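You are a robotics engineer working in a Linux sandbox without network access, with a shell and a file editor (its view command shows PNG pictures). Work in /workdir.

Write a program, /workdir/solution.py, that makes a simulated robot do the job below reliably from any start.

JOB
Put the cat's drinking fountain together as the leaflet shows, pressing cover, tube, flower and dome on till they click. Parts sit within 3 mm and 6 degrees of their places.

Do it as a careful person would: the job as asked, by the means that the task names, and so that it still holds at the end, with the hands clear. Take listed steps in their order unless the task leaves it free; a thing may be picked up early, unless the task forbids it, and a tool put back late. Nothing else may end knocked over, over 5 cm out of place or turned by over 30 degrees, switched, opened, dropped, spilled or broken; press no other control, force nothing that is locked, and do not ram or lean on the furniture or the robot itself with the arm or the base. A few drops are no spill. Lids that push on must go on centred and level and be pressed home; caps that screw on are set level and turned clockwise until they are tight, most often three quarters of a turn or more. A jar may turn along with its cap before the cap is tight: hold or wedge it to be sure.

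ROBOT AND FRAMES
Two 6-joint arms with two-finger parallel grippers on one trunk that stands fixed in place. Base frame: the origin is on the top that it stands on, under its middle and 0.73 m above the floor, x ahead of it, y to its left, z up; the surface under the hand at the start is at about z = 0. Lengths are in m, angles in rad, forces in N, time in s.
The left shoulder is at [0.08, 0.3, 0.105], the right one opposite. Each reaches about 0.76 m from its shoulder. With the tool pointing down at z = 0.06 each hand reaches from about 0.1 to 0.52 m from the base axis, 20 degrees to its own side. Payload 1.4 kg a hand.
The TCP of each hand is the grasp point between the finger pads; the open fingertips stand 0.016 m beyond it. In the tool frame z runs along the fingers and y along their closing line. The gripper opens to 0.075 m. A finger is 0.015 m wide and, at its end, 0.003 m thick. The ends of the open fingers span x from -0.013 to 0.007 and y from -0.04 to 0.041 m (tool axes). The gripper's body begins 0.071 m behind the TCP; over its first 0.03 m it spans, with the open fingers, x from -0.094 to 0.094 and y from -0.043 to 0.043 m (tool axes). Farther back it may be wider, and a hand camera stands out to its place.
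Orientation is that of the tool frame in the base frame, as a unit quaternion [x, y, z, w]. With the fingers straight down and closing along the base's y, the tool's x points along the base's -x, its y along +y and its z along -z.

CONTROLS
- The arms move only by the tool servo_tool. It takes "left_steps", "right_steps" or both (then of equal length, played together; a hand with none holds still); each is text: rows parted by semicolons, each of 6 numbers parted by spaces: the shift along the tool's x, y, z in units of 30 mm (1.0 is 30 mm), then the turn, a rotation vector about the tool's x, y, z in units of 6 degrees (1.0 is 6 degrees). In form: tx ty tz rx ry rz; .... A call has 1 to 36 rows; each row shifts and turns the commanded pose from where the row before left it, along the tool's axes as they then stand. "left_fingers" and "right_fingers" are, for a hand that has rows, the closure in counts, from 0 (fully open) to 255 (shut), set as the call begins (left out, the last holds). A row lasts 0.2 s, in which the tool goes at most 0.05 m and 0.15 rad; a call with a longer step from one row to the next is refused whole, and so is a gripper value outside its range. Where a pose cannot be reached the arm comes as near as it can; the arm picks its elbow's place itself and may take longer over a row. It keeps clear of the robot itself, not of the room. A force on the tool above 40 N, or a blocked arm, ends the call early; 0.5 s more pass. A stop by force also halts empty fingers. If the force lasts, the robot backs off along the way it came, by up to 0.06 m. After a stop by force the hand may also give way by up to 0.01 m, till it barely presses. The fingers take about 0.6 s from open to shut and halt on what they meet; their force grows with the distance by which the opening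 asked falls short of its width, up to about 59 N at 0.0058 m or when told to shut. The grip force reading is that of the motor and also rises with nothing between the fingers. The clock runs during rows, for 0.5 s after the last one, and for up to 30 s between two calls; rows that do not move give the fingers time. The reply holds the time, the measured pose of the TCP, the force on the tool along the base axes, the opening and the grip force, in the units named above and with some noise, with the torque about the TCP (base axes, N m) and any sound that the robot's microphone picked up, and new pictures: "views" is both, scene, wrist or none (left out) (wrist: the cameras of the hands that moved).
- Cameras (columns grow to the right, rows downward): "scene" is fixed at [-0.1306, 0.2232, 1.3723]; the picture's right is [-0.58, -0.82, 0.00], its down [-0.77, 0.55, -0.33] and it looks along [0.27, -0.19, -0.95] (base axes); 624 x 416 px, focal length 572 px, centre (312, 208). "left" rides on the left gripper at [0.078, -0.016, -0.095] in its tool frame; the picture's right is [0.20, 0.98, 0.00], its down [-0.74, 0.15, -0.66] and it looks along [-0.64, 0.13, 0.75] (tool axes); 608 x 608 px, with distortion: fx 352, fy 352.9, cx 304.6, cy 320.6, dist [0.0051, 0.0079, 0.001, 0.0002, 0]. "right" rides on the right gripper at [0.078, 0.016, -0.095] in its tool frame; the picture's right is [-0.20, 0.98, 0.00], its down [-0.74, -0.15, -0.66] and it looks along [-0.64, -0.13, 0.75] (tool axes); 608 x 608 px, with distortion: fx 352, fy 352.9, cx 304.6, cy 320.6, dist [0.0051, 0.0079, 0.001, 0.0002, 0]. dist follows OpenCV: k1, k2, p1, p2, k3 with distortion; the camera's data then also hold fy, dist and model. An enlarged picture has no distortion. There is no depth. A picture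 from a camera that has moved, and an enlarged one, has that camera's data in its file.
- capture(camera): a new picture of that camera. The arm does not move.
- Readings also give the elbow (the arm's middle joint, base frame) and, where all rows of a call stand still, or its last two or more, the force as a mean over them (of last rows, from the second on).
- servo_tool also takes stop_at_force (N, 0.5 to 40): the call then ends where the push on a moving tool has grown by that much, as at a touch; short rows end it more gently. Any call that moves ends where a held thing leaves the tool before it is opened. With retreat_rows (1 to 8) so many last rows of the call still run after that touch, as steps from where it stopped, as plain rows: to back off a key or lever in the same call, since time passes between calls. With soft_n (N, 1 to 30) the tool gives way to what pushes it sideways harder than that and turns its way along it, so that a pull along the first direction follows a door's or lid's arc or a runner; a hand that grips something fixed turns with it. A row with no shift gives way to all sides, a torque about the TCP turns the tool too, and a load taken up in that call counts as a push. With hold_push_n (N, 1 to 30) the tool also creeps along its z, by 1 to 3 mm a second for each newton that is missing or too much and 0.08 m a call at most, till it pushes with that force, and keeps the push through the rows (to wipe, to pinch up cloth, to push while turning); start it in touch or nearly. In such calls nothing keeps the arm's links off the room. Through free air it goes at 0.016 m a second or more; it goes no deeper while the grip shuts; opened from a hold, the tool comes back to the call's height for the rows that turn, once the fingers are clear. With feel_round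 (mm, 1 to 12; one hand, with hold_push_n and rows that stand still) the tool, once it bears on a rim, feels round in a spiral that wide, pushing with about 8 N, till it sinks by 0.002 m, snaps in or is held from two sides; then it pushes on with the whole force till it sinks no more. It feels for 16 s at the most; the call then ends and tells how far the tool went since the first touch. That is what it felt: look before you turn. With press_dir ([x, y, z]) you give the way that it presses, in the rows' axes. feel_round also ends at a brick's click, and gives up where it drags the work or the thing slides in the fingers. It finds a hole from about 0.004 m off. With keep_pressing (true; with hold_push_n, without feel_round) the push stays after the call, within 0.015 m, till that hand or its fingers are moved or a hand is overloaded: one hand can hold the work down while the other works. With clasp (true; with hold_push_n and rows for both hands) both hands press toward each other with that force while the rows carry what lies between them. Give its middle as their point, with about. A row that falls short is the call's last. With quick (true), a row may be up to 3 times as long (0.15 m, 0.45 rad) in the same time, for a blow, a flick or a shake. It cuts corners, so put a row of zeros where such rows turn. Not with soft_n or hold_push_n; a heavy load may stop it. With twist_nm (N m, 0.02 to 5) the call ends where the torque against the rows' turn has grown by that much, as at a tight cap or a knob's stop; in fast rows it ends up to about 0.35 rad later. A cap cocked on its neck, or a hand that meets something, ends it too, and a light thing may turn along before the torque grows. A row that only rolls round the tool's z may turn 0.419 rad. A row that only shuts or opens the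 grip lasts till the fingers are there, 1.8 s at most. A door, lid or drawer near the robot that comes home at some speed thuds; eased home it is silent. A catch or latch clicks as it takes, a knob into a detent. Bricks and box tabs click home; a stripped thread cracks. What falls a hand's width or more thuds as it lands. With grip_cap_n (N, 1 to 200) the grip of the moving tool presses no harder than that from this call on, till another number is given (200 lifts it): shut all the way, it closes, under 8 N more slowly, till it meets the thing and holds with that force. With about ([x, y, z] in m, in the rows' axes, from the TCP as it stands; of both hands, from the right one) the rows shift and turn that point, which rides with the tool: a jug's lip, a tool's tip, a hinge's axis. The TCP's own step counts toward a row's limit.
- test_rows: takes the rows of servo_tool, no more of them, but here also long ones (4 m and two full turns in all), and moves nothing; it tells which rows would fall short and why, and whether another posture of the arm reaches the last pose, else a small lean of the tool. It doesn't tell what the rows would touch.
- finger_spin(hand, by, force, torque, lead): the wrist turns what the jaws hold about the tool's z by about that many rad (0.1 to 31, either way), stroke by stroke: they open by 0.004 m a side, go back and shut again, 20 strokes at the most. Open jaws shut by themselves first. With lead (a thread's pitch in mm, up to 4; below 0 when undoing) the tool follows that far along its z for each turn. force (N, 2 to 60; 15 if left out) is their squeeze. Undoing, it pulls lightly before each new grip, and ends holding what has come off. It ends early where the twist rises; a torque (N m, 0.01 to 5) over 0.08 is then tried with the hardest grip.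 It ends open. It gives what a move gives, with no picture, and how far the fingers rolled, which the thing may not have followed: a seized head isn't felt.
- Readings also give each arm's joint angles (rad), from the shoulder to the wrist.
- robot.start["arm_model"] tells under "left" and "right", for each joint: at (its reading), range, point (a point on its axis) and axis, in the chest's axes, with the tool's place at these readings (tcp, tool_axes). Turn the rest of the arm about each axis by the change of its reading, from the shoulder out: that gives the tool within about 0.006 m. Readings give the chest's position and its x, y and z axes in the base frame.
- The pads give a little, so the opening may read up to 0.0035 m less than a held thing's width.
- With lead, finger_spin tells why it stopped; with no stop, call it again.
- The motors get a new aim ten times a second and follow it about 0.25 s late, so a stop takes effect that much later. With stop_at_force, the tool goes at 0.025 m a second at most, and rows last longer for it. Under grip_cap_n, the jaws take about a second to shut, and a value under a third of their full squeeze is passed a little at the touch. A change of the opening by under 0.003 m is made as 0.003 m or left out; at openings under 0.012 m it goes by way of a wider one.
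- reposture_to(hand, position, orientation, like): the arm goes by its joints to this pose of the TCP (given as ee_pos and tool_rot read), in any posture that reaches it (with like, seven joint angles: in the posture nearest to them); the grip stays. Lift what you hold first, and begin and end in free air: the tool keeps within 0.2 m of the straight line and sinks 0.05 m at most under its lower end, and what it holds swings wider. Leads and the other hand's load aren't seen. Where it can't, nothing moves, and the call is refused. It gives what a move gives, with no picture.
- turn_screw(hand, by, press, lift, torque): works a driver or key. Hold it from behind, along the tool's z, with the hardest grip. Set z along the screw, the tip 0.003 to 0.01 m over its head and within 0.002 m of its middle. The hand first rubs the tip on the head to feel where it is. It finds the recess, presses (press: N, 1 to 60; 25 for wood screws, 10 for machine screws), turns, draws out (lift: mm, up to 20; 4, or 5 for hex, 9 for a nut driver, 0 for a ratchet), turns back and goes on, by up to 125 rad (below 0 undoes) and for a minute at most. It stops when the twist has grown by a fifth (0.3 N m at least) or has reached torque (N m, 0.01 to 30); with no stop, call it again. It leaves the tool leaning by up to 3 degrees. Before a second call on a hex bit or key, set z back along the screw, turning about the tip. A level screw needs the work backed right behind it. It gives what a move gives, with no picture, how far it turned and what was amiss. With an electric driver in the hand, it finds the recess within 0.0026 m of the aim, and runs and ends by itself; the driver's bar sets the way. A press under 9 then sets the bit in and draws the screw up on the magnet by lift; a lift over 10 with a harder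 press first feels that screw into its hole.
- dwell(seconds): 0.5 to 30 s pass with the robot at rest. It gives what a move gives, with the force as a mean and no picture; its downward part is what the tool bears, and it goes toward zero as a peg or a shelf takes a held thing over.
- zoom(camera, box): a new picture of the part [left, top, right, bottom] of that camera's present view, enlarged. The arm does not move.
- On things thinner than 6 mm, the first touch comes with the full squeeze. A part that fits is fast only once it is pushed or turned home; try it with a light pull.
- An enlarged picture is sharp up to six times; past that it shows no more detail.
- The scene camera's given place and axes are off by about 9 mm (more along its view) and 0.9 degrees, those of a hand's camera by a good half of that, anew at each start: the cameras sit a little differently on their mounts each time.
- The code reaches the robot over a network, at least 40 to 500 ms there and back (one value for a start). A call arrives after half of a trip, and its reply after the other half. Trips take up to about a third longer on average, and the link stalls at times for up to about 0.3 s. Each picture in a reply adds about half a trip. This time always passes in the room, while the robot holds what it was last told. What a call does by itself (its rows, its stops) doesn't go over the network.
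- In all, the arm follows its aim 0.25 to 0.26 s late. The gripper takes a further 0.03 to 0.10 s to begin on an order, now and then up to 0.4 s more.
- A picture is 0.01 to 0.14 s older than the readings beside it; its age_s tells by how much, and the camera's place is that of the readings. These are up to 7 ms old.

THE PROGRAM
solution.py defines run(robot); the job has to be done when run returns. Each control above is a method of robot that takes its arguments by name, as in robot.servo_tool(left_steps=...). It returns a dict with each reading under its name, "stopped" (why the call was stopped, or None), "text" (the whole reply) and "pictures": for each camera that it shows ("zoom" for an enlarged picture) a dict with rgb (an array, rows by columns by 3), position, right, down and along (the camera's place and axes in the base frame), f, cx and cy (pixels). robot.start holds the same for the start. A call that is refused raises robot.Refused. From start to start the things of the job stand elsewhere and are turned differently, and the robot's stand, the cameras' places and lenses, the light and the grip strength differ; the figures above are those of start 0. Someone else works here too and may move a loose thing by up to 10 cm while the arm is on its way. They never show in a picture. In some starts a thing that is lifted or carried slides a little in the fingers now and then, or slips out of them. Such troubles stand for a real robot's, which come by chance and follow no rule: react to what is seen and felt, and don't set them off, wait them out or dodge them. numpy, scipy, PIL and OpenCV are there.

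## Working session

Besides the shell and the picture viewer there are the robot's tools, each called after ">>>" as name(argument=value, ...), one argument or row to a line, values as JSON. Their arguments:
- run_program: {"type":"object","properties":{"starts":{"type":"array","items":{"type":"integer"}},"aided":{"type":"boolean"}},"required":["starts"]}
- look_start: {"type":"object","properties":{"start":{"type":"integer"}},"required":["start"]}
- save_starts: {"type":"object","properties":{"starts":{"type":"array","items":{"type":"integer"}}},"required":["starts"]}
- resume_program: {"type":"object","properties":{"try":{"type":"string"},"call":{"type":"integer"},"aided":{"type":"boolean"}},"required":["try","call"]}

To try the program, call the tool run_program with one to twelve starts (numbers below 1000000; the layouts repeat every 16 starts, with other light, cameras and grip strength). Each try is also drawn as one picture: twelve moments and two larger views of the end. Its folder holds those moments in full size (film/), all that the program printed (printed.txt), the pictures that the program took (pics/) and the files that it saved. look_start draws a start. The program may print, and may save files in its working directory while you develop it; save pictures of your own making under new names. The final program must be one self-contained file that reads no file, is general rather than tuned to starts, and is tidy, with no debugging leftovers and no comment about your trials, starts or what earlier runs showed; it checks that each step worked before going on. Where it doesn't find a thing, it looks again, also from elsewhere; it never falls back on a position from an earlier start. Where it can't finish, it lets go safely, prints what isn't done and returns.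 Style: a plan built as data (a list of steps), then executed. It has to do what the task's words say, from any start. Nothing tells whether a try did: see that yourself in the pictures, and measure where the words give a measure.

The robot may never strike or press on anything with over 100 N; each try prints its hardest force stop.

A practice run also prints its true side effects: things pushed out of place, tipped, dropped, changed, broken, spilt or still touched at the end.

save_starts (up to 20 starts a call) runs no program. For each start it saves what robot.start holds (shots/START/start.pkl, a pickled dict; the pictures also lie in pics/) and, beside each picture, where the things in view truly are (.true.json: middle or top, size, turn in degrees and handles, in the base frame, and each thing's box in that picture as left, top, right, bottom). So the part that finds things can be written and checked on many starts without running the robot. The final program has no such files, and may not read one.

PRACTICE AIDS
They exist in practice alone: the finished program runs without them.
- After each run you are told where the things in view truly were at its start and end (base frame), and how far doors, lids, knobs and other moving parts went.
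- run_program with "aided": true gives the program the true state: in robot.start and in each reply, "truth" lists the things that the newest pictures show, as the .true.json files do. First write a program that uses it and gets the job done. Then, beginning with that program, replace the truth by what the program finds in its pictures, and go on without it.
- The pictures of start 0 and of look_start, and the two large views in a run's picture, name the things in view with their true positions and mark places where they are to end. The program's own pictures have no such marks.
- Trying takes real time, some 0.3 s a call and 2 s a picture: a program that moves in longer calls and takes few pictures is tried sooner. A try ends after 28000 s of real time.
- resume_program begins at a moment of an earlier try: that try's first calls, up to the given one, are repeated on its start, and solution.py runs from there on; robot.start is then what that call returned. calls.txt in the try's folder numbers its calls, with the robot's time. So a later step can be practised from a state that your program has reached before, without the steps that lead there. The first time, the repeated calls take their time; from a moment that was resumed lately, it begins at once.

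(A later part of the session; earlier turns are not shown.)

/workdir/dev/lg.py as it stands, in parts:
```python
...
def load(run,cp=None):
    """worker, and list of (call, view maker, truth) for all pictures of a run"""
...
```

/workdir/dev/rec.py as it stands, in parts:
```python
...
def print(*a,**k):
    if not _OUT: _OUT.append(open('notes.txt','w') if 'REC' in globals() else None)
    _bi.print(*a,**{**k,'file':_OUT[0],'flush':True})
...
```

```bash
cd /workdir; cat src/30_arm.py
```

```text
# ---------------------------------------------------------------- the arms

class Mishap(Exception):
    """Something did not go as it should; the step may be tried again."""


class NoWay(Mishap):
    """A move was not begun, as the arm cannot get there."""


class Linkage:
    """The geometry of one arm; works on many postures at once."""

    def __init__(self, rest, limits, points, axes, tool):
        self.rest, self.limits, self.points, self.axes, self.tool = rest, limits, points, axes, tool
        self.crosses = np.cross(np.eye(3), axes[:, None])

    def bent(self, errors):
        """The same arm with offsets on its six joints, a lean of its base (two angles) and a
        shift of the tool in the posture of rest."""
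        lean = frame(rotation=turn([*errors[6:8], 0]))
        lean[:3, 3] = self.tool[:3, 3] - carry(lean, self.pose(self.rest + errors[:6])[:3, 3])
        lean[:3, 3] += errors[8:11]
        return Linkage(self.rest - errors[:6], self.limits, carry(lean, self.points),
                       self.axes @ lean[:3, :3].T, lean @ self.tool)

    def chain(self, postures):
        """The tool's poses, and a point and the direction of each joint's axis."""
        turned = (postures - self.rest)[..., None, None]
        moves = np.zeros((*postures.shape, 4, 4)) + np.eye(4)
        moves[..., :3, :3] += (np.sin(turned) * self.crosses
                               + (1 - np.cos(turned)) * (self.crosses @ self.crosses))
        moves[..., :3, 3] = self.points - (moves[..., :3, :3] @ self.points[..., None])[..., 0]
        for joint in range(1, 6):
            moves[..., joint, :, :] = moves[..., joint - 1, :, :] @ moves[..., joint, :, :]
        points = (moves[..., :3, :3] @ self.points[..., None])[..., 0] + moves[..., :3, 3]
        axes = (moves[..., :3, :3] @ self.axes[..., None])[..., 0]
        return moves[..., 5, :, :] @ self.tool, points, axes

    def pose(self, postures):
        if len(postures) > 4000:
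            return np.vstack([self.pose(batch) for batch in np.array_split(postures, 100)])
        return self.chain(postures)[0]

    def solve(self, goals, seeds=None):
        """Postures for the given tool poses, and for each whether it is in reach."""
        goals = np.reshape(goals, (-1, 4, 4))
        postures = self.guess(goals) if seeds is None else np.zeros((len(goals), 6)) + seeds
        low, high = self.limits[:, 0] + JOINT_MARGIN, self.limits[:, 1] - JOINT_MARGIN
        weights = np.array([1, 1, 1, 0.2, 0.2, 0.2])
        todo = np.arange(len(goals))
        for _ in range(25):
            tools, points, axes = self.chain(postures[todo])
            turns = turn_vector(goals[todo, :3, :3] @ tools[:, :3, :3].transpose(0, 2, 1))
            errors = np.c_[goals[todo, :3, 3] - tools[:, :3, 3], turns] * weights
            slopes = np.dstack([np.cross(axes, tools[:, None, :3, 3] - points), axes]) * weights
            steps = np.linalg.solve(slopes @ slopes.transpose(0, 2, 1) + 2e-5 * np.eye(6),
                                    slopes @ errors[..., None])[..., 0]
            postures[todo] += steps / np.maximum(1, np.abs(steps).max(1, keepdims=True) / 0.5)
            todo = todo[np.linalg.norm(errors, axis=1) > 5e-5]
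            if not len(todo):
                break
        reached = np.all((postures > low) & (postures < high), 1)
        reached[todo] = False
        return postures, reached

    def guess(self, goals):
        """Postures that face the goals, with the wrist rolled about right."""
        wrist = carry(inverse(self.tool), self.points[4] + self.axes[4]
                      * ((self.points[5] - self.points[4]) @ self.axes[4]))
        outward = (goals[:, :3, :3] @ wrist + goals[:, :3, 3] - self.points[0]) * [1, 1, 0]
        left = np.cross(Z, outward)
        roll = np.arctan2(-np.sum(goals[:, :3, 0] * left, 1), np.sum(goals[:, :3, 1] * left, 1))
        postures = np.tile(self.rest, (len(goals), 1))
        postures[:, 0] = np.arctan2(outward[:, 1], outward[:, 0]) * np.sign(self.axes[0, 2])
        postures[:, 5] = roll * np.sign(self.axes[5, 2])
        return postures


JOINT_MARGIN = 0.03
FRICTION = np.array([5, 10, 7, 6, 6, 7]) * 1e-3     # how far each joint trails its command
STIFFNESS = np.array([80, 80, 80, 10, 10, 10])      # N m per rad
SHOULDER = np.eye(6)[1]
SHAKE = 0.016 * (-0.75) ** np.arange(7)             # a dying wiggle that frees the joints
FULL_GAP = 0.075
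ARM_RADIUS = 0.045
JOINT_SWEEP = np.array([0.4, 0.4, 0.35, 0.25, 0.2, 0.1])    # about how far a joint swings the hand
PAD = np.array([1, 0, 12]) * MM         # the point between the fingertips that takes hold

# One finger, in tool axes, with y counted outward from its gripping face.
FINGER_TIP = [(7, 0, 16), (-5, 0, 16), (7, 3, 14), (-5, 3, 14),
              (7, 0, -13), (7, 8, -13), (-30, 0, -13), (-30, 6, -13)]
FINGER_ROOT = [(7, 0, -13), (7, 8, -13), (-30, 0, -13), (-30, 6, -13),
               (7, 0, -71), (7, 28, -60), (-90, 0, -66), (-90, 10, -66), (-90, 10, -71)]
FINGER_OUTLINE = [[(7.05, 3.12, 13.1), (7.02, 7.39, -10.8)], [(7.27, 8.48, -14.8), (7.26, 22, -47)],
                  [(5, 0, 15), (-4, 0, 14.9)], [(-8.19, -0.48, 10.15), (-51.54, 2.36, -37.4)]]
PALM = box((-94, 8), (-48, 48), (-105, -69))
WRIST = box((-82, -6), (-38, 38), (-215, -105))
CAMERA = box((8, 100), (-40, 40), (-125, -71))


def span(start, end):
    """About how far the hand travels between postures."""
    return np.linalg.norm((end - start) * JOINT_SWEEP, axis=-1)


def sweep(start, end, spacing=0.012):
    """Postures along the straight way between two, the last one included."""
    return np.linspace(start, end, int(span(start, end) / spacing) + 2)[1:]


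def both_fingers(points, gap):
    return [(np.array(points) + [0, gap / 2 / MM, 0]) * [1, side, 1] for side in (-1, 1)]


@lru_cache(None)
def hand_blocks(gap_mm):
    fingers = [Block(corners) for piece in (FINGER_TIP, FINGER_ROOT)
               for corners in both_fingers(piece, gap_mm * MM)]
    return [*fingers, PALM, WRIST, CAMERA]


@lru_cache(None)
def hand_skin(gap_mm):
    return np.vstack([block.skin((3 if k < 2 else 8) * MM)
                      for k, block in enumerate(hand_blocks(gap_mm))])


class Arm:
    """One arm with its gripper and camera. Poses are true ones, as far as they are known."""

    def __init__(self, robot, name):
        self.robot, self.name = robot, name
        model = robot.start["arm_model"][name]
        self.joints = np.linalg.norm(model["axis"], axis=1) > 0.5
        rest, limits, points, axes = (np.array(model[key])[self.joints]
                                      for key in ("at", "range", "point", "axis"))
        chest = np.array(robot.start["chest position"])
        tool = frame(model["tcp"] + chest, upright(np.transpose(model["tool_axes"])))
        self.told = self.true = Linkage(rest, limits, points + chest, unit(axes), tool)
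        self.side = np.sign(points[0, 1])
        self.mount_error = self.finger_mount = np.eye(4)
        self.held = self.hold = self.grip = None    # the thing in the fingers, how, and at what pose
        self.read(robot.start)
        self.lens = robot.start["pictures"][name]
        self.mount = inverse(self.reading) @ camera_pose(self.lens)
        self.other = None
        self.clicked = False                # whether a click has been heard in this arm's moves
        self.failures = []                  # postures from which something went wrong
        self.aim = self.reading             # where the present command would bring the reading

    def read(self, reply):
        value = lambda key: np.array(reply[f"{self.name}_{key}"])
        self.reading = frame(value("ee_pos"), Rotation.from_quat(value("tool_rot")).as_matrix())
        self.posture = value("joint angles")[self.joints]
        self.gap = float(value("finger_gap"))
        self.force = value("contact_force")

    def corrected(self, posture, reading, linkage=None):
        return (linkage or self.true).pose(posture) @ inverse(self.told.pose(posture)) @ reading

    @property
    def tool(self):
        return self.corrected(self.posture, self.reading)

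    @property
    def blocks(self):
        return hand_blocks(round(self.gap / MM))

    def bad_luck(self, postures):
        """For each posture, about how many things have gone wrong from there."""
        return sum(1.5 * np.exp(-np.sum((postures - failure) ** 2, 1) / 0.1) for failure in self.failures)

    def posture_at(self, heading, radius, height, pitch, roll):
        """The posture that holds the tool so, seen from the arm's base; angles in degrees,
        counted toward the other arm."""
        facing = turn(-self.side * heading * DEG * Z)
        rotation = facing @ turn(-pitch * DEG * Y) @ turn(-self.side * roll * DEG * Z) @ turn(np.pi * Y)
        position = self.told.points[0] * [1, 1, 0] + facing @ [radius, 0, height]
        postures, reached = self.told.solve(frame(position, rotation))
        if not reached[0]:
            raise NoWay(f"the {self.name} arm cannot take that posture")
        return postures[0]

    def rows(self, postures, pace):
        """The rows that lead from the present aim through the postures, and the pose after each."""
        rows, poses, here = [], [], self.aim
        for pose in self.told.pose(np.array(postures)):
            step = between(here, pose)
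            count = int(max(np.linalg.norm(step[:3]), np.linalg.norm(step[3:]) / 3.5) / pace) + 1
            for _ in range(count):
                rows.append((step.reshape(2, 3) / count @ here[:3, :3] / [[0.03], [6 * DEG]]).ravel())
                here = nudged(here, step / count)
                poses.append(here)
        return rows, poses

    def steps(self, rows):
        text = "; ".join(" ".join(f"{value:.4f}" for value in row) for row in rows)
        return {f"{self.name}_steps": text}

    def send(self, rows, **options):
        try:
            reply = self.robot.servo_tool(**self.steps(rows), **options)
        except self.robot.Refused as refusal:
            raise Mishap(f"a move of the {self.name} arm was refused ({refusal})") from None
        self.clicked |= "snap" in str(reply.get("heard"))
        for arm in self, self.other:
            arm.read(reply)
        for arm in self, self.other:
            if arm.held and arm.gap < min(arm.hold.width / 2, arm.hold.width - 3) * MM:
                raise arm.slipped()
        return reply

    def slipped(self):
        """Notes that the held thing is gone; gives the mishap to be raised."""
        self.aim, thing = self.reading, self.let_go()
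        thing.lose()
        return Mishap(f"the {thing.kind} has slipped out of the fingers")

    def take_hold(self, thing, hold, grip):
        """Notes that a thing is now in the fingers."""
        self.held, self.hold, self.grip, thing.pose = thing, hold, thing.right_way_up(grip), None
        if not hold.squeeze:
            thing.shape = Oval(SHAPES[thing.kind], (self.gap / MM + 0.4) / hold.width)
            self.grip = grip @ frame(rotation=swing(Y, grip[1, :3]))

    def let_go(self):
        """Notes that the held thing now stands by itself."""
        thing, self.held = self.held, None
        thing.pose, thing.shape = self.tool @ self.grip, SHAPES[thing.kind]
        return thing

    def obstacle(self, postures):
        """Asks the robot which is the first of the postures that it could not get to, if any."""
        try:
            text = self.robot.test_rows(**self.steps(self.rows(postures, np.inf)[0]))["text"]
        except self.robot.Refused:
            return 0
        row = re.search(r"row (\d+)", text)
        NOTE("test", self.name, len(postures), text[:200]) if row else None
        return int(row[1]) - 1 if row else None

    def follow(self, postures):
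        """Moves through the postures."""
        rows, poses = self.rows(postures, 0.04)
        for first in range(0, len(rows), 36):
            reply = self.send(rows[first:first + 36])
            if "left the tool" in str(reply["stopped"]):
                return self.go_on(postures)
            self.aim = poses[first:first + 36][-1]
            short = np.linalg.norm(between(self.aim, self.reading)[:3]) > 0.025
            if short or reply["stopped"] or "out of reach" in reply["text"]:
                NOTE("cut", re.findall(".*out of reach.*", reply["text"]))
                self.aim = self.reading
            if short or reply["stopped"]:
                raise Mishap(f"the {self.name} arm's move ended early ({reply['stopped']})")

    def go_on(self, postures):
        """Takes up a move that was broken off for a lost load, unless the load is really lost."""
        self.aim = self.reading
        for arm in self, self.other:
            if arm.held:
                arm.measure_grip()
        done = np.argmin(span(self.posture, np.array(postures)))
        if done + 1 < len(postures):
            self.follow(postures[done + 1:])

    def line(self, goal):
        """Postures along the straight line to a tool pose."""
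        start, step = self.tool, between(self.tool, goal)
        count = int(max(np.linalg.norm(step[:3]) / 0.012, np.linalg.norm(step[3:]) / 0.08)) + 1
        poses = [nudged(start, step * (k + 1) / count) for k in range(count)]
        postures, reached = self.true.solve(poses, self.posture)
        if not reached[-1]:
            raise NoWay(f"the {self.name} arm cannot reach where it should go")
        return postures

    def glide(self, goal):
        """A short straight move, with the command leading each joint by its friction."""
        postures = self.line(goal)
        lead = FRICTION * np.tanh((postures - self.posture) / 0.004)
        self.follow([*(postures + lead), postures[-1] + lead[-1]])

    def miss(self, goal, spot):
        """How far a spot that rides with the tool is from where a goal would put it: in height,
        and otherwise once the shoulder has swung it to the right height."""
        _, points, axes = self.true.chain(self.posture)
        miss = between(self.tool @ spot, goal @ spot)
        swung = np.r_[np.cross(axes[1], (self.tool @ spot)[:3, 3] - points[1]), axes[1]]
        return miss - swung * miss[2] / swung[2] * [1, 1, 0, 1, 1, 1]

    def settle(self, goal, within=1.0 * MM, spot=np.eye(4)):
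        """Brings the tool to rest at a pose in free air nearby; what counts is a spot of it."""
        for _ in range(9):
            postures = self.line(goal)
            self.follow([*postures, *(postures[-1] + SHAKE[:, None]), postures[-1]])
            miss = np.linalg.norm(self.miss(goal, spot) * [1, 1, 0.15, 0.025, 0.025, 0.02])
            self.aim = blend(self.aim, self.reading, np.clip(miss / (3 * MM), 0.35, 0.8))
            if miss < within:
                return

    def reach(self, goal, within=1.0 * MM):
        """Glides to a pose close to things, and makes up for what it is left short."""
        self.glide(goal)
        for _ in range(3):
            miss = between(self.tool, goal)
            if np.linalg.norm(miss[:3]) < within:
                return
            self.nudge(miss * 0.8)

    def nudge(self, step):
        """Moves the command by a step, without regard to where the tool is."""
        self.urge(self.told.solve(nudged(self.aim, step), self.posture)[0][0])

    @property
    def command(self):
        return self.told.solve(self.aim, self.posture)[0][0]

    def urge(self, posture):
        """Gently moves the command to a posture, whether or not the arm is free to follow."""
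        rows, poses = self.rows([*sweep(self.command, posture, 0.005)[-30:], posture], 0.01)
        self.aim = poses[-1]
        reply = self.send(rows)
        if "left the tool" in str(reply["stopped"]):
            self.go_on([posture])
        elif reply["stopped"] or "out of reach" in reply["text"]:
            NOTE("cut", re.findall(".*out of reach.*", reply["text"]))
            self.aim = self.reading
            raise Mishap(f"the {self.name} arm's push ended early ({reply['stopped']})")

    def levers(self, point):
        """How far a point that rides with the tool sinks for each joint's turn."""
        _, points, axes = self.true.chain(self.posture)
        return np.cross(axes, point - points) @ -Z

    def bear(self, tool, point, force):
        """Holds the tool at a pose while it presses straight down, through a point."""
        if np.linalg.norm(between(self.aim, self.reading)[:3]) > 0.07:
            self.send(np.zeros((2, 6)))
            NOTE("still", self.force.tolist())
            if self.force[2] < 11:      # the robot has given up a command so far from the tool
                self.aim = self.reading
        self.urge(self.true.solve(tool, self.posture)[0][0] + force * self.levers(point) / STIFFNESS)

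    def tip_down(self, depth):
        """The turn of the shoulder alone that sinks the tool by that much."""
        return SHOULDER * depth / (self.levers(self.tool[:3, 3]) @ SHOULDER)

    def rise(self, height):
        """Lifts the tool straight up; the shoulder makes up for what that leaves it short."""
        goal = shifted(self.tool, Z * height)
        try:
            self.glide(goal)
        except NoWay:
            self.aim = self.reading
        for _ in range(4):
            short = (goal - self.tool)[2, 3]
            if short < 3 * MM:
                return
            self.urge(self.command - self.tip_down(short))
        raise Mishap(f"the {self.name} hand does not come up")

    def set_fingers(self, gap, squeeze=200):
        fingers = {f"{self.name}_fingers": int(np.clip(255 * (1 - gap / FULL_GAP), 0, 255))}
        for _ in range(3):
            if not self.send(np.zeros((4 if gap else 7, 6)), grip_cap_n=squeeze, **fingers)["stopped"]:
                return
            self.aim = self.reading

    def close_on(self, hold):
        """Closes the fingers on a thing; on a soft one only so far that it is just dented."""
        if hold.squeeze:
            return self.set_fingers(0, hold.squeeze)
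        wanted = asked = hold.opening(-1.9)
        for _ in range(5):
            self.set_fingers(asked + 5 * MM)
            self.set_fingers(asked)
            NOTE("soft", asked, self.gap)
            if abs(self.gap - wanted) < 0.6 * MM:
                return
            asked += 0.7 * (wanted - self.gap)

    def camera(self, tool):
        """The hand's camera, if the tool stood at this pose."""
        camera = Camera(self.lens)
        camera.pose = tool @ self.mount_error @ self.mount
        camera.blockers = [(block, tool) for block in self.blocks[:5]] + self.other.bodies()
        return camera

    def bodies(self):
        """The hand and what it holds, as they stand."""
        tool = self.tool
        load = [(self.held.shape, tool @ self.grip)] if self.held else []
        return [(block, tool) for block in self.blocks] + load

    def bones(self, postures):
        """Points along the middle of the upper arm and the forearm."""
        joints = self.true.chain(postures)[1]
        shares = np.linspace(0, 1, 9)[:, None]
        return np.concatenate([joints[..., k, None, :] * (1 - shares) + joints[..., k + 1, None, :] * shares
                               for k in (1, 2)] + [joints[..., 4:5, :]], -2)

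    def cloud(self):
        """Points all over the arm and what it holds."""
        ball = unit(np.random.default_rng(0).standard_normal((60, 3))) * ARM_RADIUS
        load = [carry(self.grip, self.held.shape.skin)] if self.held else []
        return np.vstack([carry(self.tool, np.vstack([hand_skin(round(self.gap / MM)), *load])),
                          (self.bones(self.posture)[:, None] + ball).reshape(-1, 3)])

    @cached_property
    def lookouts(self):
        """A large stock of postures in which the camera looks down at the table."""
        low, high = self.told.limits.T + [[0.08], [-0.08]]
        low, high = np.maximum(low, [-2.2, -1.1, 0.3, 0, 1, -2]), np.minimum(high, [2.2, 1.6, 2.6, 2, 2.1, 2])
        postures = np.random.default_rng(0).uniform(low, high, (150000, 6))
        tools = self.told.pose(postures)
        radius = np.linalg.norm(tools[:, :2, 3] - self.told.points[0, :2], axis=1)
        useful = ((tools[:, 2, 3] > 0.07) & (tools[:, 2, 3] < 0.3) & (tools[:, 2, 2] < -0.55)
                  & (radius > 0.17) & (radius < 0.48) & (tools[:, 0, 3] > 0.02)
                  & (tools[:, 0, 3] < 0.44) & (np.abs(tools[:, 1, 3]) < 0.38))
        return postures[useful]

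    def look(self, points=None):
        """A picture: the whole view, or enlarged to show the given points of the room."""
        if points is None:
            return self.view_of(self.robot.capture(camera=self.name)["pictures"][self.name])
        camera = self.camera(self.tool)
        pixels, size = camera.project(points), camera.size
        low, high = np.clip(pixels.min(0), 0, size), np.clip(pixels.max(0), 0, size)
        side = int(np.clip((high - low).max() + 16, size.min() / 5, size.min()))
        corner = np.clip((low + high - side) / 2, 0, size - side).astype(int)
        reply = self.robot.zoom(camera=self.name, box=[*corner.tolist(), *(corner + side).tolist()])
        return self.view_of(reply["pictures"]["zoom"])

    def view_of(self, picture):
        view = View(picture)
        view.arm, view.posture, view.reading, view.blocks = self, self.posture, self.reading, self.blocks
        view.mount = inverse(self.reading) @ camera_pose(picture)
        view.strangers = self.other.bodies()
        self.place_view(view)
        return view

    def place_view(self, view):
        tool = self.corrected(view.posture, view.reading)
        view.pose = tool @ self.mount_error @ view.mount
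        view.blockers = [(block, tool) for block in view.blocks[:5]] + view.strangers

    def measure_grip(self):
        """Looks at what the hand holds, to see how it sits in the fingers."""
        shape, tool, fits = self.held.shape, self.tool, []
        view = self.look(surround(shape, tool @ self.grip, 8 * MM))
        lever = tool[:3, :3] @ (PAD - self.grip[:3, 3])
        for slack in 1, 2.5, 4:
            doubt = doubt_along(tool[:3, :3], np.array([2 * slack, 0.5, 2 * slack]) * MM,
                                np.array([1.5, 5 * slack, 1.5]) * DEG, lever)
            fits.append(locate([view], shape, tool @ self.grip, doubt))
            if fits[-1].support > 0.48:
                break
        fit = max(fits, key=lambda fit: fit.support)
        grip = inverse(tool) @ fit.pose
        NOTE("grip", self.held, fit, [view], between(self.grip, grip))
        slide = np.linalg.norm(carry(grip @ inverse(self.grip), PAD) - PAD)
        if not self.hold.squeeze and (fit.support < 0.3 or slide > 0.013):
            raise self.slipped()
        if fit.support > 0.4:
            self.grip = grip

    def measure_mount(self):
        """Finds how the camera sits on the hand from where its own open fingers show."""
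        outline = Shape(marks=[line for piece in FINGER_OUTLINE for line in both_fingers(piece, self.gap)],
                        fold=1)
        views = [self.look(), self.look(carry(self.tool, outline.corners))]
        for view in views:
            view.blockers = []
        doubt = doubt_of(4 * MM, 0.4 * DEG, 0.4 * DEG)
        fit = locate(views, outline, self.tool, doubt)
        self.mount_error = self.finger_mount = inverse(fit.pose) @ self.tool @ self.mount_error
        return fit.support


def upright(matrix):
    return Rotation.from_matrix(matrix).as_matrix()


def camera_pose(picture):
    return frame(picture["position"], upright(np.c_[picture["right"], picture["down"], picture["along"]]))
```

```bash
cd /workdir; awk '/STEP foam ring/{f=1} f' runs/039_start116/notes.txt | grep -v "^#.* gauge" | cut -c1-230 | sed -n 1,200p | tail -n 60
```

```text
#376 t608 grip flower sup 0.66 n245 err[ 0.  -2.2  0.8] tilt 0.3/1 pic 80 [-0.8 -0.6  0.3 -0.1 -0.  -0. ]
#381 t614 compare r pic 81 0.59/214 0.87/184 [ 0.1  1.  -1.1] [-3.1  0.6 -2.1  0.6  1.  -0.4]
#382 t614 compare l pic 82 0.68/246 0.86/72 [-2.9 -1.7 -3.3] [-2.9 -1.6 -3.1  0.   0.  -0.1]
#382 t614 measure [-3.3 -0.5 -1.7  0.3  0.4 -0.2] to home [-3.5  1.2 11.4  0.5  0.4 -0.3]
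#384 t617 compare r pic 83 0.62/209 0.86/199 [ 0.1  1.1 -1. ] [-3.   0.6 -2.6  0.1  0.7 -0.5]
#385 t617 compare l pic 84 0.63/254 0.83/88 [-3.  -1.8 -3.1] [-2.7 -2.1 -3.3 -0.5 -0.2 -0.2]
#385 t617 measure [ 0.1 -0.3 -0.3 -0.3 -0.1 -0.1] to home [ 0.6 -0.2 13.4 -0.8 -0.3 -0. ]
#385 t617 miss [-0.5 -0.2  0.6  0.1 -0.  -0. ]
#386 t620 entered [ 1.1  0.   3.4  0.3  0.2 -0. ] [-0.6, 1.9, 0.0]
#387 t620 compare r pic 85 0.59/215 0.87/141 [ 0.   1.  -1.1] [-3.8  0.8 -2.   0.2  0.8 -0.4]
#388 t620 compare l pic 86 0.64/248 0.84/67 [-3.5 -1.8 -2.8] [-3.6 -1.6 -2.8 -0.3 -0.1 -0. ]
#388 t620 measure [-0.8  0.2  0.4 -0.   0.   0. ] to home [ 0.3  0.2  3.8  0.3  0.2 -0. ]
#390 t623 set [ 1.2 -0.5  0.8 -0.  -0.1  0. ] [-0.7, 0.4, 3.5]
GAUGE 1.17 up True [0.223, -0.075, 0.038] [0.223, -0.075, 0.073] 0
#409 t652 take flower sup 0.67 n315 err[ 0.4 -0.5  1.3] tilt 0.4/0 pic 91 [ 4.1  1.4  2.3 -0.3 -0.3 -0.2]
#414 t659 reached [ 0.   0.7  1.   0.3 -0.2 -0.1]
#415 t662 gap 0.0231
#417 t663 grip flower sup 0.63 n254 err[1.1 0.7 1.2] tilt 0.2/0 pic 92 [ 0.9  0.1 -1.7 -0.6  0.  -0.4]
#420 t667 grip flower sup 0.64 n248 err[ 1.4 -0.1  1.4] tilt 0.3/0 pic 93 [ 0.2 -0.5  0.3  0.1  0.2  0.2]
#433 t686 inspect tube sup 0.77 n172 err[ 0.5 -1.   2.1] tilt 0.1/0 pic 94
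#440 t704 take tube sup 0.70 n187 err[0.3 0.6 1.6] tilt 0.5/0 pic 95 [ 0.   1.3 -0.5 -0.5 -0.4  0. ]
#443 t709 reached [-0.2  0.1  0.4  0.   0.   0.2]
#444 t712 gap 0.0152
#446 t714 grip tube sup 0.69 n138 err[ 1.  -0.1  1.3] tilt 0.3/0 pic 96 [-0.7 -0.2  0.4  0.1  0.1 -0. ]
#449 t721 grip tube sup 0.73 n139 err[ 0.3 -1.4  1.1] tilt 0.6/0 pic 97 [ 0.4 -0.3 -0.1 -0.   0.1  0.1]
#454 t730 compare l pic 98 0.95/101 0.08/266 [ 5.2  0.5 -4.7] [ 5.6  1.2 -2.  -0.6 -0.1 -0. ]
#455 t730 compare r pic 99 0.74/140 0.08/286 [-1.   3.8 -3.5] [-1.2  3.8 -3.4  0.  -0.   0. ]
#456 t730 grip tube sup 0.73 n140 err[-0.5 -1.1  0.7] tilt 0.2/0 pic 100 [ 0.2  0.1 -0.1 -0.  -0.   0. ]
#456 t730 measure [0. 0. 0. 0. 0. 0.] to home [ 0.4 -0.2 17.2 -0.  -0.2 -0. ]
tube: the tube and its seat cannot be seen
#462 t745 doubtful cover sup 0.10 n261 err[-41.7   5.   33.2] tilt 4.3/143 pic
#462 t745 inspect cover sup 0.10 n261 err[-41.7   5.   33.2] tilt 4.3/143 pic 101
#468 t756 inspect basin sup 0.67 n316 err[ 4.8 -1.7  0.4] tilt 0.4/0 pic 102
#468 t756 fountain [ 5.4 -2.1  0. ]
#471 t757 grip tube sup 0.73 n140 err[-0.6 -1.1  0.8] tilt 0.2/0 pic 103 [ 0.2  0.2 -0.2 -0.  -0.   0. ]
#476 t767 compare l pic 104 0.95/101 0.11/261 [ 4.4  1.8 -0.8] [ 5.4  3.   1.3 -0.3  0.  -0. ]
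#477 t767 compare r pic 105 0.73/139 0.05/276 [-1.3  1.9 -1.6] [-1.2  1.7 -1.7 -0.   0.  -0. ]
#478 t767 grip tube sup 0.73 n139 err[-0.6 -1.1  0.8] tilt 0.2/0 pic 106 [ 0.1 -0.2  0.1  0.   0.   0. ]
#478 t767 measure [ 0.  0.  0.  0. -0.  0.] to home [-0.1  0.9 15.5  0.  -0.2 -0.1]
tube: the tube and its seat cannot be seen
#481 t774 grip tube sup 0.73 n137 err[ 0.9 -1.2  1.7] tilt 0.4/0 pic 107 [-0.3 -0.3  0.1  0.   0.   0. ]
#494 t796 doubtful cover sup 0.15 n297 err[-46.8  13.7  28.3] tilt 20.0/143 pic
#494 t796 inspect cover sup 0.15 n297 err[-46.8  13.7  28.3] tilt 20.0/143 pic 108
#501 t808 inspect basin sup 0.62 n366 err[ 2.2  1.  -0.2] tilt 0.1/0 pic 109
#501 t808 fountain [ 2.8  0.8 -0. ]
#507 t818 inspect tube sup 0.75 n182 err[-0.3 -2.4  1.7] tilt 0.5/0 pic 110
#512 t826 take tube sup 0.71 n187 err[ 0.8 -1.   1.6] tilt 0.3/0 pic 111 [ 1.4  1.1 -0.1 -0.4 -0.6  0. ]
#514 t830 reached [-0.2  0.5  0.5  0.2 -0.1  0. ]
#515 t833 gap 0.0152
#517 t834 grip tube sup 0.68 n135 err[ 1.6 -1.   1.2] tilt 0.9/1 pic 112 [-0.4 -0.9 -2.   0.5 -0.  -0.1]
#520 t840 grip tube sup 0.73 n134 err[-1.3 -0.1  0.7] tilt 0.6/1 pic 113 [ 0.1  0.1 -0.6 -0.1  0.   0. ]
#525 t845 compare l pic 114 0.95/97 0.11/272 [ 4.4  0.5 -2.2] [ 5.7  1.6  0.1 -0.4 -0.   0. ]
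#526 t845 compare r pic 115 0.74/135 0.04/263 [-1.4 -1.7 -0.9] [-1.6 -1.7 -1.   0.  -0.  -0. ]
#527 t845 grip tube sup 0.72 n134 err[-0.1 -0.5  0.9] tilt 0.1/0 pic 116 [ 0.3  0.1  0.1  0.  -0.   0. ]
#527 t845 measure [0. 0. 0. 0. 0. 0.] to home [-0.3 -0.6 15.5  0.   0.1  0. ]
tube: the tube and its seat cannot be seen
#527 t845 STEP tube False real 3388 cpu 148 rss 371
   truth [([0.374, -0.015, 0.101], 0)]
CHECKPOINT tube call 527
#530 t852 grip tube sup 0.72 n135 err[ 1.4 -1.2  1.5] tilt 0.4/0 pic 117 [-0.1  0.3  0.3 -0.1  0.   0. ]
```

```bash
cd /workdir; awk '/STEP impeller/{f=1} f' runs/039_start116/notes.txt | grep -v "compare" | cut -c1-200 | sed -n 1,75p; cat dev/rec.py; cat dev/lg.py
```

```text
#168 t248 STEP impeller True real 1220 cpu 83 rss 371
   truth [([0.374, -0.015, 0.041], 0)]
CHECKPOINT impeller call 168
#174 t258 inspect cover sup 0.77 n380 err[-0.7  0.5  1.5] tilt 0.3/0 pic 35
#179 t267 take cover sup 0.85 n357 err[0.6 1.1 1.3] tilt 0.1/0 pic 36 [ 1.3  0.6 -0.3  0.1 -0.3  0. ]
#184 t275 reached [-0.7  0.4  1.2  0.1 -0.1 -0.1]
#185 t278 gap 0.032
#187 t279 grip cover sup 0.72 n283 err[-0.1  1.   0.9] tilt 0.4/0 pic 37 [ 0.3 -0.3 -1.6  0.2 -0.5 -0. ]
#190 t286 grip cover sup 0.81 n283 err[ 1.5 -1.1  0.9] tilt 1.0/1 pic 38 [ 0.2 -0.1  0.   0.   0.  -0. ]
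#196 t292 measure [-0.5  0.8 -0.5  0.1  0.1  0. ] to home [ 0.8  1.7 18.8  0.7 -0.4 -0. ]
#201 t300 measure [ 0.5 -0.9 -0.2  0.  -0.  -0. ] to home [ 1.3  0.2 13.1  0.9 -1.1  0. ]
#201 t300 miss [-0.4  0.7  1.  -0.   0.1  0. ]
#204 t303 measure [-0.1  0.1  0.2  0.  -0.  -0. ] to home [ 0.6  0.7 12.9  1.  -1.1 -0.1]
#204 t303 miss [ 0.3  0.2  1.1 -0.   0.1  0. ]
#205 t306 entered [ 0.2 -0.6  1.5 -0.2  0.3  0. ] [-4.4, -3.7, -0.5]
#207 t306 measure [-0.3  0.5  0.  -0.  -0.1  0. ] to home [-0.1 -0.1  1.5 -0.2  0.2  0. ]
#211 t315 push 8 False [-0.3  0.3  0.6 -0.3  0.   0.1] [4.3, 2.8, 9.3]
#212 t317 push 13 False [ 0.2 -0.3 -0.3 -0.3  0.1 -0. ] [-0.9, -1.1, 12.2]
#213 t318   !! None snap
#213 t318 push 18 True [-1.3  0.4 -1.7 -0.3  0.   0.1] [4.1, 3.9, 18.2]
#214 t320 set [ 0.3 -0.  -0.3 -0.   0.   0. ] [-2.6, -2.7, 1.6]
#216 t323 STEP cover True real 1567 cpu 90 rss 371
   truth [([0.375, -0.015, 0.055], 0)]
CHECKPOINT cover call 216
#222 t336 inspect foam ring sup 0.88 n288 err[ 0.9 -0.9  1.7] tilt 0.9/0 pic 47
#227 t344 take foam ring sup 0.88 n293 err[0.7 0.6 0.9] tilt 0.2/0 pic 48 [-0.   1.5 -0.7  0.1 -1.   0. ]
#230 t349 reached [-0.6 -0.4  0.3 -0.1  0.2 -0.1]
#232 t352 soft 0.0561 0.0558
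#232 t352 gap 0.0558
#234 t353 grip foam ring sup 0.87 n282 err[1.4 0.5 1.2] tilt 0.1/0 pic 49 [-0.  -0.6  0.2  0.4  0.5  1.1]
#237 t360 grip foam ring sup 0.89 n282 err[ 1.  -0.7  0.7] tilt 0.9/1 pic 50 [-0.1  0.2 -0.1  0.1 -0.1  0.5]
#243 t368 measure [-0.5  0.1 -0.2 -0.1 -0.1 -0. ] to home [-0.1  0.6 50.9  0.3 -0.5  0. ]
#253 t388 measure [-0.3 -0.5 -0.3 -0.   0.  -0. ] to home [ 2.4  1.8 48.9  2.8 -3.1 -0. ]
#253 t388 miss [-0.3  0.5 -0.8 -0.2  0.1  0. ]
#254 t391 entered [-0.6 -0.6 15.9 -0.3  0.4 -0. ] [-2.4, -1.0, -0.1]
#255 t391 grip foam ring sup 0.66 n284 err[0.9 0.2 0. ] tilt 1.2/1 pic 55 [-0.5  0.1 -0.  -0.2 -1.7  0. ]
#257 t391 measure [ 0.3  0.4  0.7  0.7 -0.6 -0. ] to home [-0.3 -0.2 16.5  0.3 -0.2 -0. ]
#257 t391 set [-0.3 -0.2 16.5  0.3 -0.2 -0. ] [-2.4, -1.0, -0.1]
#260 t395 check [-0.1 -0.   0.2  0.1 -0.2 -0. ]
#260 t395 STEP foam ring True real 1826 cpu 96 rss 371
   truth [([0.374, -0.015, 0.033], 0)]
CHECKPOINT foam ring call 260
#266 t406 inspect tube sup 0.85 n212 err[ 2.  -1.9  1.6] tilt 89.0/90 pic 59
#271 t418 take tube sup 0.84 n212 err[ 0.8 -1.8  1.4] tilt 90.1/90 pic 60 [-1.2  0.4  0.4  0.1  1.1 -0.5]
#275 t427 cut ['left hand out of reach, approached as far as the arm can: row 2 (row 2: the arm would meet the other arm; short by 0.006 m and 0.0 rad)']
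#278 t430 reached [-0.5  0.5 -5.7  0.2 -0.1 -0.1]
#278 t430 gap 0.0317
tube: the fingers did not close on the tube
#286 t437 inspect cover sup 0.72 n377 err[-0.1 -1.3  1.3] tilt 0.2/0 pic 61
#286 t437 fountain [ 0.4 -1.4  0. ]
#292 t445 inspect tube sup 0.90 n232 err[ 0.7 -2.3  1.4] tilt 90.0/90 pic 62
#299 t464 take tube sup 0.89 n224 err[0.7 0.3 1.6] tilt 89.8/90 pic 63 [-0.   2.7  0.1 -0.  -0.2 -0.2]
#306 t479 reached [-0.4 -0.5 -0.8 -0.2  0.1  0.1]
#307 t481 gap 0.0149
#310 t484 grip tube sup 0.80 n165 err[ 0.4 -0.1  1.6] tilt 90.1/90 pic 64 [-0.8 -0.3  0.4  0.  -0.1 -0.3]
#310 t484 meeting [0.42, 0.01, 1.93, 1.01, 0.64, 1.36] [1.26, -0.28, 1.77, 0.98, 1.75, -1.3] 3.6665
#314 t499 grip tube sup 0.81 n162 err[ 2.6 -1.2  1.3] tilt 136.5/44 pic 65 [-0.7 -0.1 -0.7  0.   0.1  0.3]
#320 t511 take tube sup 0.76 n174 err[0.4 0.7 1.5] tilt 136.0/44 pic 66 [-2.4  1.9  0.  -0.2 -0.5  0.1]
#323 t516 reached [-0.8  0.  -0.2 -0.3  0.  -0.1]
#324 t519 gap 0.0152
#327 t522 grip tube sup 0.65 n168 err[ 1.7 -0.5  2.1] tilt 43.9/44 pic 67 [ 0.5  1.  -0.1  0.   0.1 -0. ]
#332 t529 grip tube sup 0.69 n150 err[ 2.  -1.3  1.3] tilt 0.8/1 pic 68 [-1.  -0.2 -0.6 -0.1 -0.2  0. ]
#339 t542 measure [-1.5  0.8 -1.7 -0.1  0.  -0. ] to home [-1.7 -0.  20.4 -0.2 -0.1 -0.1]
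#342 t545 measure [ 0.   0.  -0.5 -0.   0.   0. ] to home [ 0.5 -0.5 19.1 -0.5 -0.1 -0. ]
#342 t545 miss [-0.2 -0.4  0.9 -0.2 -0.2 -0. ]
#343 t548 entered [ 0.   1.1  9.3  0.8  0.5 -0. ] [-1.2, 3.1, 0.4]
#346 t548 grip tube sup 0.72 n139 err[ 0.8 -1.6  1.8] tilt 0.7/1 pic 75 [-0.4 -0.5 -0.2  0.  -0.3 -0. ]
#346 t548 measure [0. 0. 0. 0. 0. 0.] to home [ 0.   1.1  9.3  0.8  0.5 -0. ]
#348 t551 set [ 0.   0.7 -0.8  0.3  0.1  0.1] [0.2, -0.5, 2.7]
#356 t566 inspect tube sup 0.84 n190 err[-2.6 -2.9  0.6] tilt 0.9/0 pic 76
#362 t579 inspect flower sup 0.76 n322 err[ 0.5 -1.9  1.2] tilt 0.3/0 pic 77
#367 t592 take flower sup 0.70 n328 err[ 1.7 -1.2  0.8] tilt 0.4/0 pic 78 [ 1.1  0.6 -0.4 -0.4  0.5  0.3]
#370 t598 reached [-0.4 -0.1 -0.8  0.1  0.1  0.2]
#371 t601 gap 0.0231
#373 t602 grip flower sup 0.66 n252 err[ 1.1 -1.7  1.1] tilt 0.6/0 pic 79 [-0.8  1.1 -0.   0.  -0.1  0.8]


import pickle as _pickle, time as _time, os as _os
np.set_printoptions(precision=1,suppress=True,linewidth=170)
_U=np.array([MM,MM,MM,DEG,DEG,DEG])
_NAMES={'fountain basin':'basin','cordless pump':'pump','impeller':'impeller','impeller cover':'cover','foam ring':'foam ring','riser tube':'tube','filter dish':'dish','carbon filter':'filter','drinking plate':'plate','flower spout':'flower','flower dome':'dome'}
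import resource as _res, traceback as _tb
cv2.setNumThreads(1)
class Rec:
    def __init__(s,robot):
        s.robot=robot; s.start=robot.start; s.Refused=robot.Refused; s.file=open('log.pks','wb'); s.last=robot.start; s.truth={}; s.n=0; s.t=0; globals()['REC']=s; s.t0=_time.time(); s.put('start',{},robot.start)
    def put(s,name,kw,r):
        r=dict(r)
        if r.get('pictures'): r['pictures']={k:{**p,'rgb':cv2.imencode('.jpg',np.asarray(p['rgb'],np.uint8),[cv2.IMWRITE_JPEG_QUALITY,93,cv2.IMWRITE_JPEG_SAMPLING_FACTOR,cv2.IMWRITE_JPEG_SAMPLING_FACTOR_444])[1]} for k,p in r['pictures'].items()}
        _pickle.dump((s.n,name,kw,r),s.file); s.file.flush()
    def __getattr__(s,name):
        if name.startswith('__'): raise AttributeError(name)
        def call(**kw):
            r=getattr(s.robot,name)(**kw); s.n+=1; s.put(name,kw,r); s.t=r.get('time',s.t); s.last=r if 'left_ee_pos' in r else getattr(s,'last',0)
            for t in r.get('truth') or []: s.truth[t['name'],t['centre'][1]>0 if t['name']=='carbon filter' else 0]=t
            if r.get('stopped') or r.get('heard'): NOTE('  !!',r.get('stopped'),r.get('heard'))
            return r
        return call
    def save(s): pass
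import builtins as _bi
_OUT=[]
def print(*a,**k):
    if not _OUT: _OUT.append(open('notes.txt','w') if 'REC' in globals() else None)
    _bi.print(*a,**{**k,'file':_OUT[0],'flush':True})
def _draw(v,items,others=()):
    a=np.clip(v.rgb*(150/max(40,np.percentile(v.rgb,85))),0,255).astype(np.uint8)
    for k,(sh,T) in enumerate(items):
        pts,tan=v.visible_edges(sh,T,[it for j,it in enumerate(items) if j!=k]+list(others))
        if not len(pts): continue
        o,d,_,_=edge_terms(v,pts,tan,T)
        for u,dd in zip(v.project(carry(T,pts)),d): cv2.circle(a,tuple((u*16).astype(int)),20,(0,255,0) if dd<1.2 else (255,0,0),-1,cv2.LINE_AA,4)
    return a
_N=[0]
def _shot(tag,v,items,others=()):
    _N[0]+=1; cv2.imwrite('d%03d_%s.jpg'%(_N[0],tag.replace(' ','_')),_draw(v,items,others)[...,::-1]); return _N[0]
def _true(thing,pose):
    ts=[t for t in REC.truth.values() if _NAMES.get(t['name'])==thing.kind]
    if not ts: return ''
    m=carry(pose,Z*thing.shape.height/2); t=min(ts,key=lambda t:np.linalg.norm(m-t['centre']))
    return 'err%s tilt %.1f/%d'%((m-t['centre'])/MM,angle(pose[:3,2],Z)/DEG,t['tilt'])
def NOTE(tag,*a):
    out=[]
    if len(a)>2 and isinstance(a[0],Thing):
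        thing,fit,views=a[:3]; a=a[3:]; out+=[thing.kind]
        if fit: out+=['sup %.2f n%d'%(fit.support,fit.count),_true(thing,fit.pose),'pic',*[_shot(tag+'_'+thing.kind,v,[(thing.shape,fit.pose)]) for v in views]]
    for x in a:
        if isinstance(x,np.ndarray) and x.shape==(6,): x=x/_U
        elif isinstance(x,np.ndarray) and x.shape==(3,): x=x/MM
        elif isinstance(x,float): x=round(x,4)
        out.append(x)
    print('#%d t%.0f'%(REC.n,REC.t),tag,*out,flush=True)
def checkpoint(w,name):
    st=dict(n=REC.n,truth=REC.truth,things={k:(t.pose,t.fitted) for k,t in w.room.things.items()},board=w.room.board.pose,start=REC.start,
        arms=[dict(true=vars(a.true),held=[k for k,t in w.room.things.items() if t is a.held],hold=a.hold and vars(a.hold),**{k:getattr(a,k) for k in ('mount_error','finger_mount','grip','aim','reading','posture','gap')}) for a in w.arms])
    _pickle.dump(st,open('cp_%s.pkl'%name.replace(' ','_'),'wb'))
    print('CHECKPOINT',name,'call',REC.n)
def restore(cls,robot,path):
    st=_pickle.load(open(path,'rb')); robot.start=st['start']; robot.n=st['n']; robot.truth=st['truth']; w=cls(robot); w.room.board.pose=st['board']
    for k,(p,f) in st['things'].items(): w.room[k].pose=p; w.room[k].fitted=f
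    for a,d in zip(w.arms,st['arms']):
        d=dict(d); a.true=Linkage.__new__(Linkage); vars(a.true).update(d.pop('true')); h=d.pop('held'); a.held=w.room[h[0]] if h else None; h=d.pop('hold'); a.hold=next((x for st_ in PLAN for x in (st_.hold,*st_.spares) if vars(x)==h),None); vars(a).update(d)
    return w
def SHOT(tag,v,items,others,s1,n1,s2,n2,*a): NOTE(tag,v.arm.name[0],'pic',_shot(tag,v,items,others),'%.2f/%d %.2f/%d'%(s1,n1,s2,n2),*a)
def state(a,tag=''): r=REC.last; NOTE('  state',tag,'aim-read',between(a.reading,a.aim),'F',np.array(r.get(a.name+'_mean force',r[a.name+'_contact_force'])).tolist(),'gap',a.gap,r['stopped'],[l for l in r['text'].split('\n') if not l.startswith(('left_','right_','chest','time')) and 'joints allow' not in l and l.strip()])
def tr(kind): print('   truth',[(t['centre'],t['tilt']) for t in REC.truth.values() if _NAMES.get(t['name'])==kind])
def resume(robot,path,n=None):
    now=robot.start; robot=Rec(robot); w=restore(Builder,robot,'/workdir/runs/'+path+'.pkl')
    if n:
        robot.n=n
        for a in w.arms: a.read(now); a.aim=a.reading
    return robot,w
def tryit(f,*a):
    for k in range(3):
        try: return f(*a)
        except Mishap as e: NOTE('MISHAP',str(e))
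    raise Exception('gave up')
def snap(a,pts,tag='snap'): v=a.look(pts); print('pic',_shot(tag,v,[])); return v

def usage(): return 'real %.0f cpu %.0f rss %.0f'%(_time.time()-REC.t0,_time.process_time(),_res.getrusage(0).ru_maxrss/1e3)
def go(w,first,last=99):
    for step in PLAN[first:last]:
        ok=w.build(step); NOTE('STEP',step.part,ok,usage()); tr(w.room[step.part].kind); checkpoint(w,step.part)
        if not ok: break
    w.finish(); _bi.print('ENDED',step.part,ok,usage())
def full(robot,last=99):
    robot=Rec(robot); w=Builder(robot)
    try:
        w.survey(); NOTE('STEP survey',usage())
        for t in w.room.things.values(): print('  ',t.kind,'missing' if t.pose is None else _true(t,t.pose))
        checkpoint(w,'survey'); go(w,0,last)
    except Exception: print(_tb.format_exc()); raise
from geo import *
import glob,sys,os
np.set_printoptions(precision=2,suppress=True,linewidth=170)
U=np.array([MM,MM,MM,DEG,DEG,DEG])
exec(open('/workdir/dev/rec.py').read())
class Dummy: pass
def load(run,cp=None):
    """worker, and list of (call, view maker, truth) for all pictures of a run"""
    d=glob.glob(f'/workdir/runs/{run}')[0]; log=pickle.load(open(d+'/log.pkl','rb'))
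    cp=glob.glob(f'/workdir/runs/{cp}')[0] if cp else d+'/cp_survey.pkl'
    w=restore(Builder,Dummy(),cp); n0=pickle.load(open(cp,'rb'))['n'] if not cp.startswith(d) else 0
    for a in w.arms: a.held=None
    out={}; tr=dict(pickle.load(open(cp,'rb'))['truth']); last=None
    for i,(name,kw,r) in enumerate(log):
        for t in r.get('truth') or []: tr[t['name'],t['centre'][1]>0 if t['name']=='carbon filter' else 0]=t
        if 'left_ee_pos' in r and name!='start': last=r
        if name in('zoom','capture') and last is not None:
            def mk(r=r,kw=kw,last=last):
                for a in w.arms: a.read(last)
                a=w.arms[kw['camera']=='right']; return a.view_of(list(r['pictures'].values())[0])
            out[i+n0]=(mk,dict(tr))
    return w,out
def tru(tr,kind): return [t for t in tr.values() if NAMES.get(t['name'])==kind][0]

def records(d):
    with open(d+'/log.pks','rb') as f:
        while True:
            try: yield pickle.load(f)
            except Exception: return
def unpack(p): return {**p,'rgb':cv2.imdecode(p['rgb'],1)}
def load2(run,cp='survey'):
    d=glob.glob(f'/workdir/runs/{run}')[0]; w=restore(Builder,Dummy(),(glob.glob(f'/workdir/runs/{cp}.pkl') or [d+f'/cp_{cp}.pkl'])[0])
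    out={}; tr={}; last=None; R={}
    for n,name,kw,r in records(d):
        for t in r.get('truth') or []: tr[t['name'],t['centre'][1]>0 if t['name']=='carbon filter' else 0]=t
        if 'left_ee_pos' in r: last=r
        R[n]=(name,kw,r)
        if name in('zoom','capture'):
            def mk(r=r,kw=kw,last=last):
                for a in w.arms: a.read(last)
                a=w.arms[kw['camera']=='right']; return a.view_of(unpack(list(r['pictures'].values())[0]))
            out[n]=(mk,dict(tr))
    return w,out,R
```

```bash
cd /workdir/dev; cat > trk.py <<'E'
# python trk.py RUN [names...] : changes of the true state along a run
import pickle,sys,glob,numpy as np
d=glob.glob('/workdir/runs/'+sys.argv[1])[0]; want=sys.argv[2:]
last={}
with open(d+'/log.pks','rb') as f:
    while True:
        try: n,name,kw,r=pickle.load(f)
        except Exception: break
        for t in r.get('truth') or []:
            if want and not any(w in t['name'] for w in want): continue
            k=t['name'],(t['centre'][1]>0 if t['name']=='carbon filter' else 0)
            o=last.get(k)
            if o is None or np.linalg.norm(np.subtract(o[1]['centre'],t['centre']))>0.0015 or abs(o[1]['tilt']-t['tilt'])>2 or abs(o[1].get('turn',0)-t.get('turn',0))>4:
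                print(n,'t%.0f'%r.get('time',0),t['name'],t['centre'],'tilt',t['tilt'],'turn',t.get('turn'),'(last seen unchanged at %s)'%(o and o[2]))
                last[k]=[n,t,n]
            else: o[2]=n
E
python trk.py 039_start116 pump cover basin; cat t52.py
```

```text
0 t0 cordless pump [0.13, 0.177, 0.015] tilt 0 turn None (last seen unchanged at None)
0 t0 impeller cover [0.168, -0.043, 0.021] tilt 0 turn None (last seen unchanged at None)
0 t0 fountain basin [0.375, -0.015, 0.047] tilt 0 turn None (last seen unchanged at None)
92 t143 cordless pump [0.131, 0.179, 0.035] tilt 0 turn None (last seen unchanged at 91)
95 t151 cordless pump [0.371, -0.014, 0.042] tilt 1 turn None (last seen unchanged at 94)
97 t153 cordless pump [0.374, -0.014, 0.042] tilt 1 turn None (last seen unchanged at 96)
103 t161 cordless pump [0.375, -0.015, 0.039] tilt 0 turn None (last seen unchanged at 102)
106 t163 cordless pump [0.375, -0.015, 0.036] tilt 1 turn None (last seen unchanged at 105)
109 t167 cordless pump [0.376, -0.015, 0.039] tilt 0 turn None (last seen unchanged at 108)
113 t169 cordless pump [0.375, -0.015, 0.034] tilt 0 turn None (last seen unchanged at 112)
117 t172 cordless pump [0.375, -0.014, 0.032] tilt 0 turn None (last seen unchanged at 116)
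185 t278 impeller cover [0.169, -0.045, 0.021] tilt 0 turn None (last seen unchanged at 184)
186 t279 impeller cover [0.169, -0.045, 0.043] tilt 0 turn None (last seen unchanged at 185)
189 t286 impeller cover [0.372, -0.012, 0.076] tilt 1 turn None (last seen unchanged at 188)
191 t289 impeller cover [0.375, -0.013, 0.074] tilt 1 turn None (last seen unchanged at 190)
197 t295 impeller cover [0.376, -0.015, 0.066] tilt 1 turn None (last seen unchanged at 196)
198 t298 impeller cover [0.374, -0.015, 0.066] tilt 1 turn None (last seen unchanged at 197)
199 t300 impeller cover [0.376, -0.015, 0.068] tilt 1 turn None (last seen unchanged at 198)
205 t306 impeller cover [0.375, -0.015, 0.057] tilt 0 turn None (last seen unchanged at 204)
213 t318 impeller cover [0.375, -0.015, 0.055] tilt 0 turn None (last seen unchanged at 212)
348 t551 cordless pump [0.426, -0.022, 0.048] tilt 143 turn None (last seen unchanged at 347)
348 t551 impeller cover [0.412, -0.024, 0.029] tilt 143 turn None (last seen unchanged at 347)
from lg import *
import sys
d=glob.glob('/workdir/runs/'+sys.argv[1])[0]; lo,hi=int(sys.argv[2]),int(sys.argv[3])
for n,name,kw,r in records(d):
    if lo<=n<=hi:
        k={a:(str(len(b.split(';')))+' rows' if 'steps' in a else b) for a,b in kw.items()}
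        txt=[l for l in r.get('text','').split('\n') if l.strip() and not l.startswith(('left_','right_','chest','time'))]
        print(n,name,k,'t',r.get('time'),[(r.get(h+'_finger_gap'),r.get(h+'_grip_force'),list(r.get(h+'_contact_force',[]))) for h in('left','right')] if 'time' in r and 'left_ee_pos' in r else '',str(txt)[:260])
```

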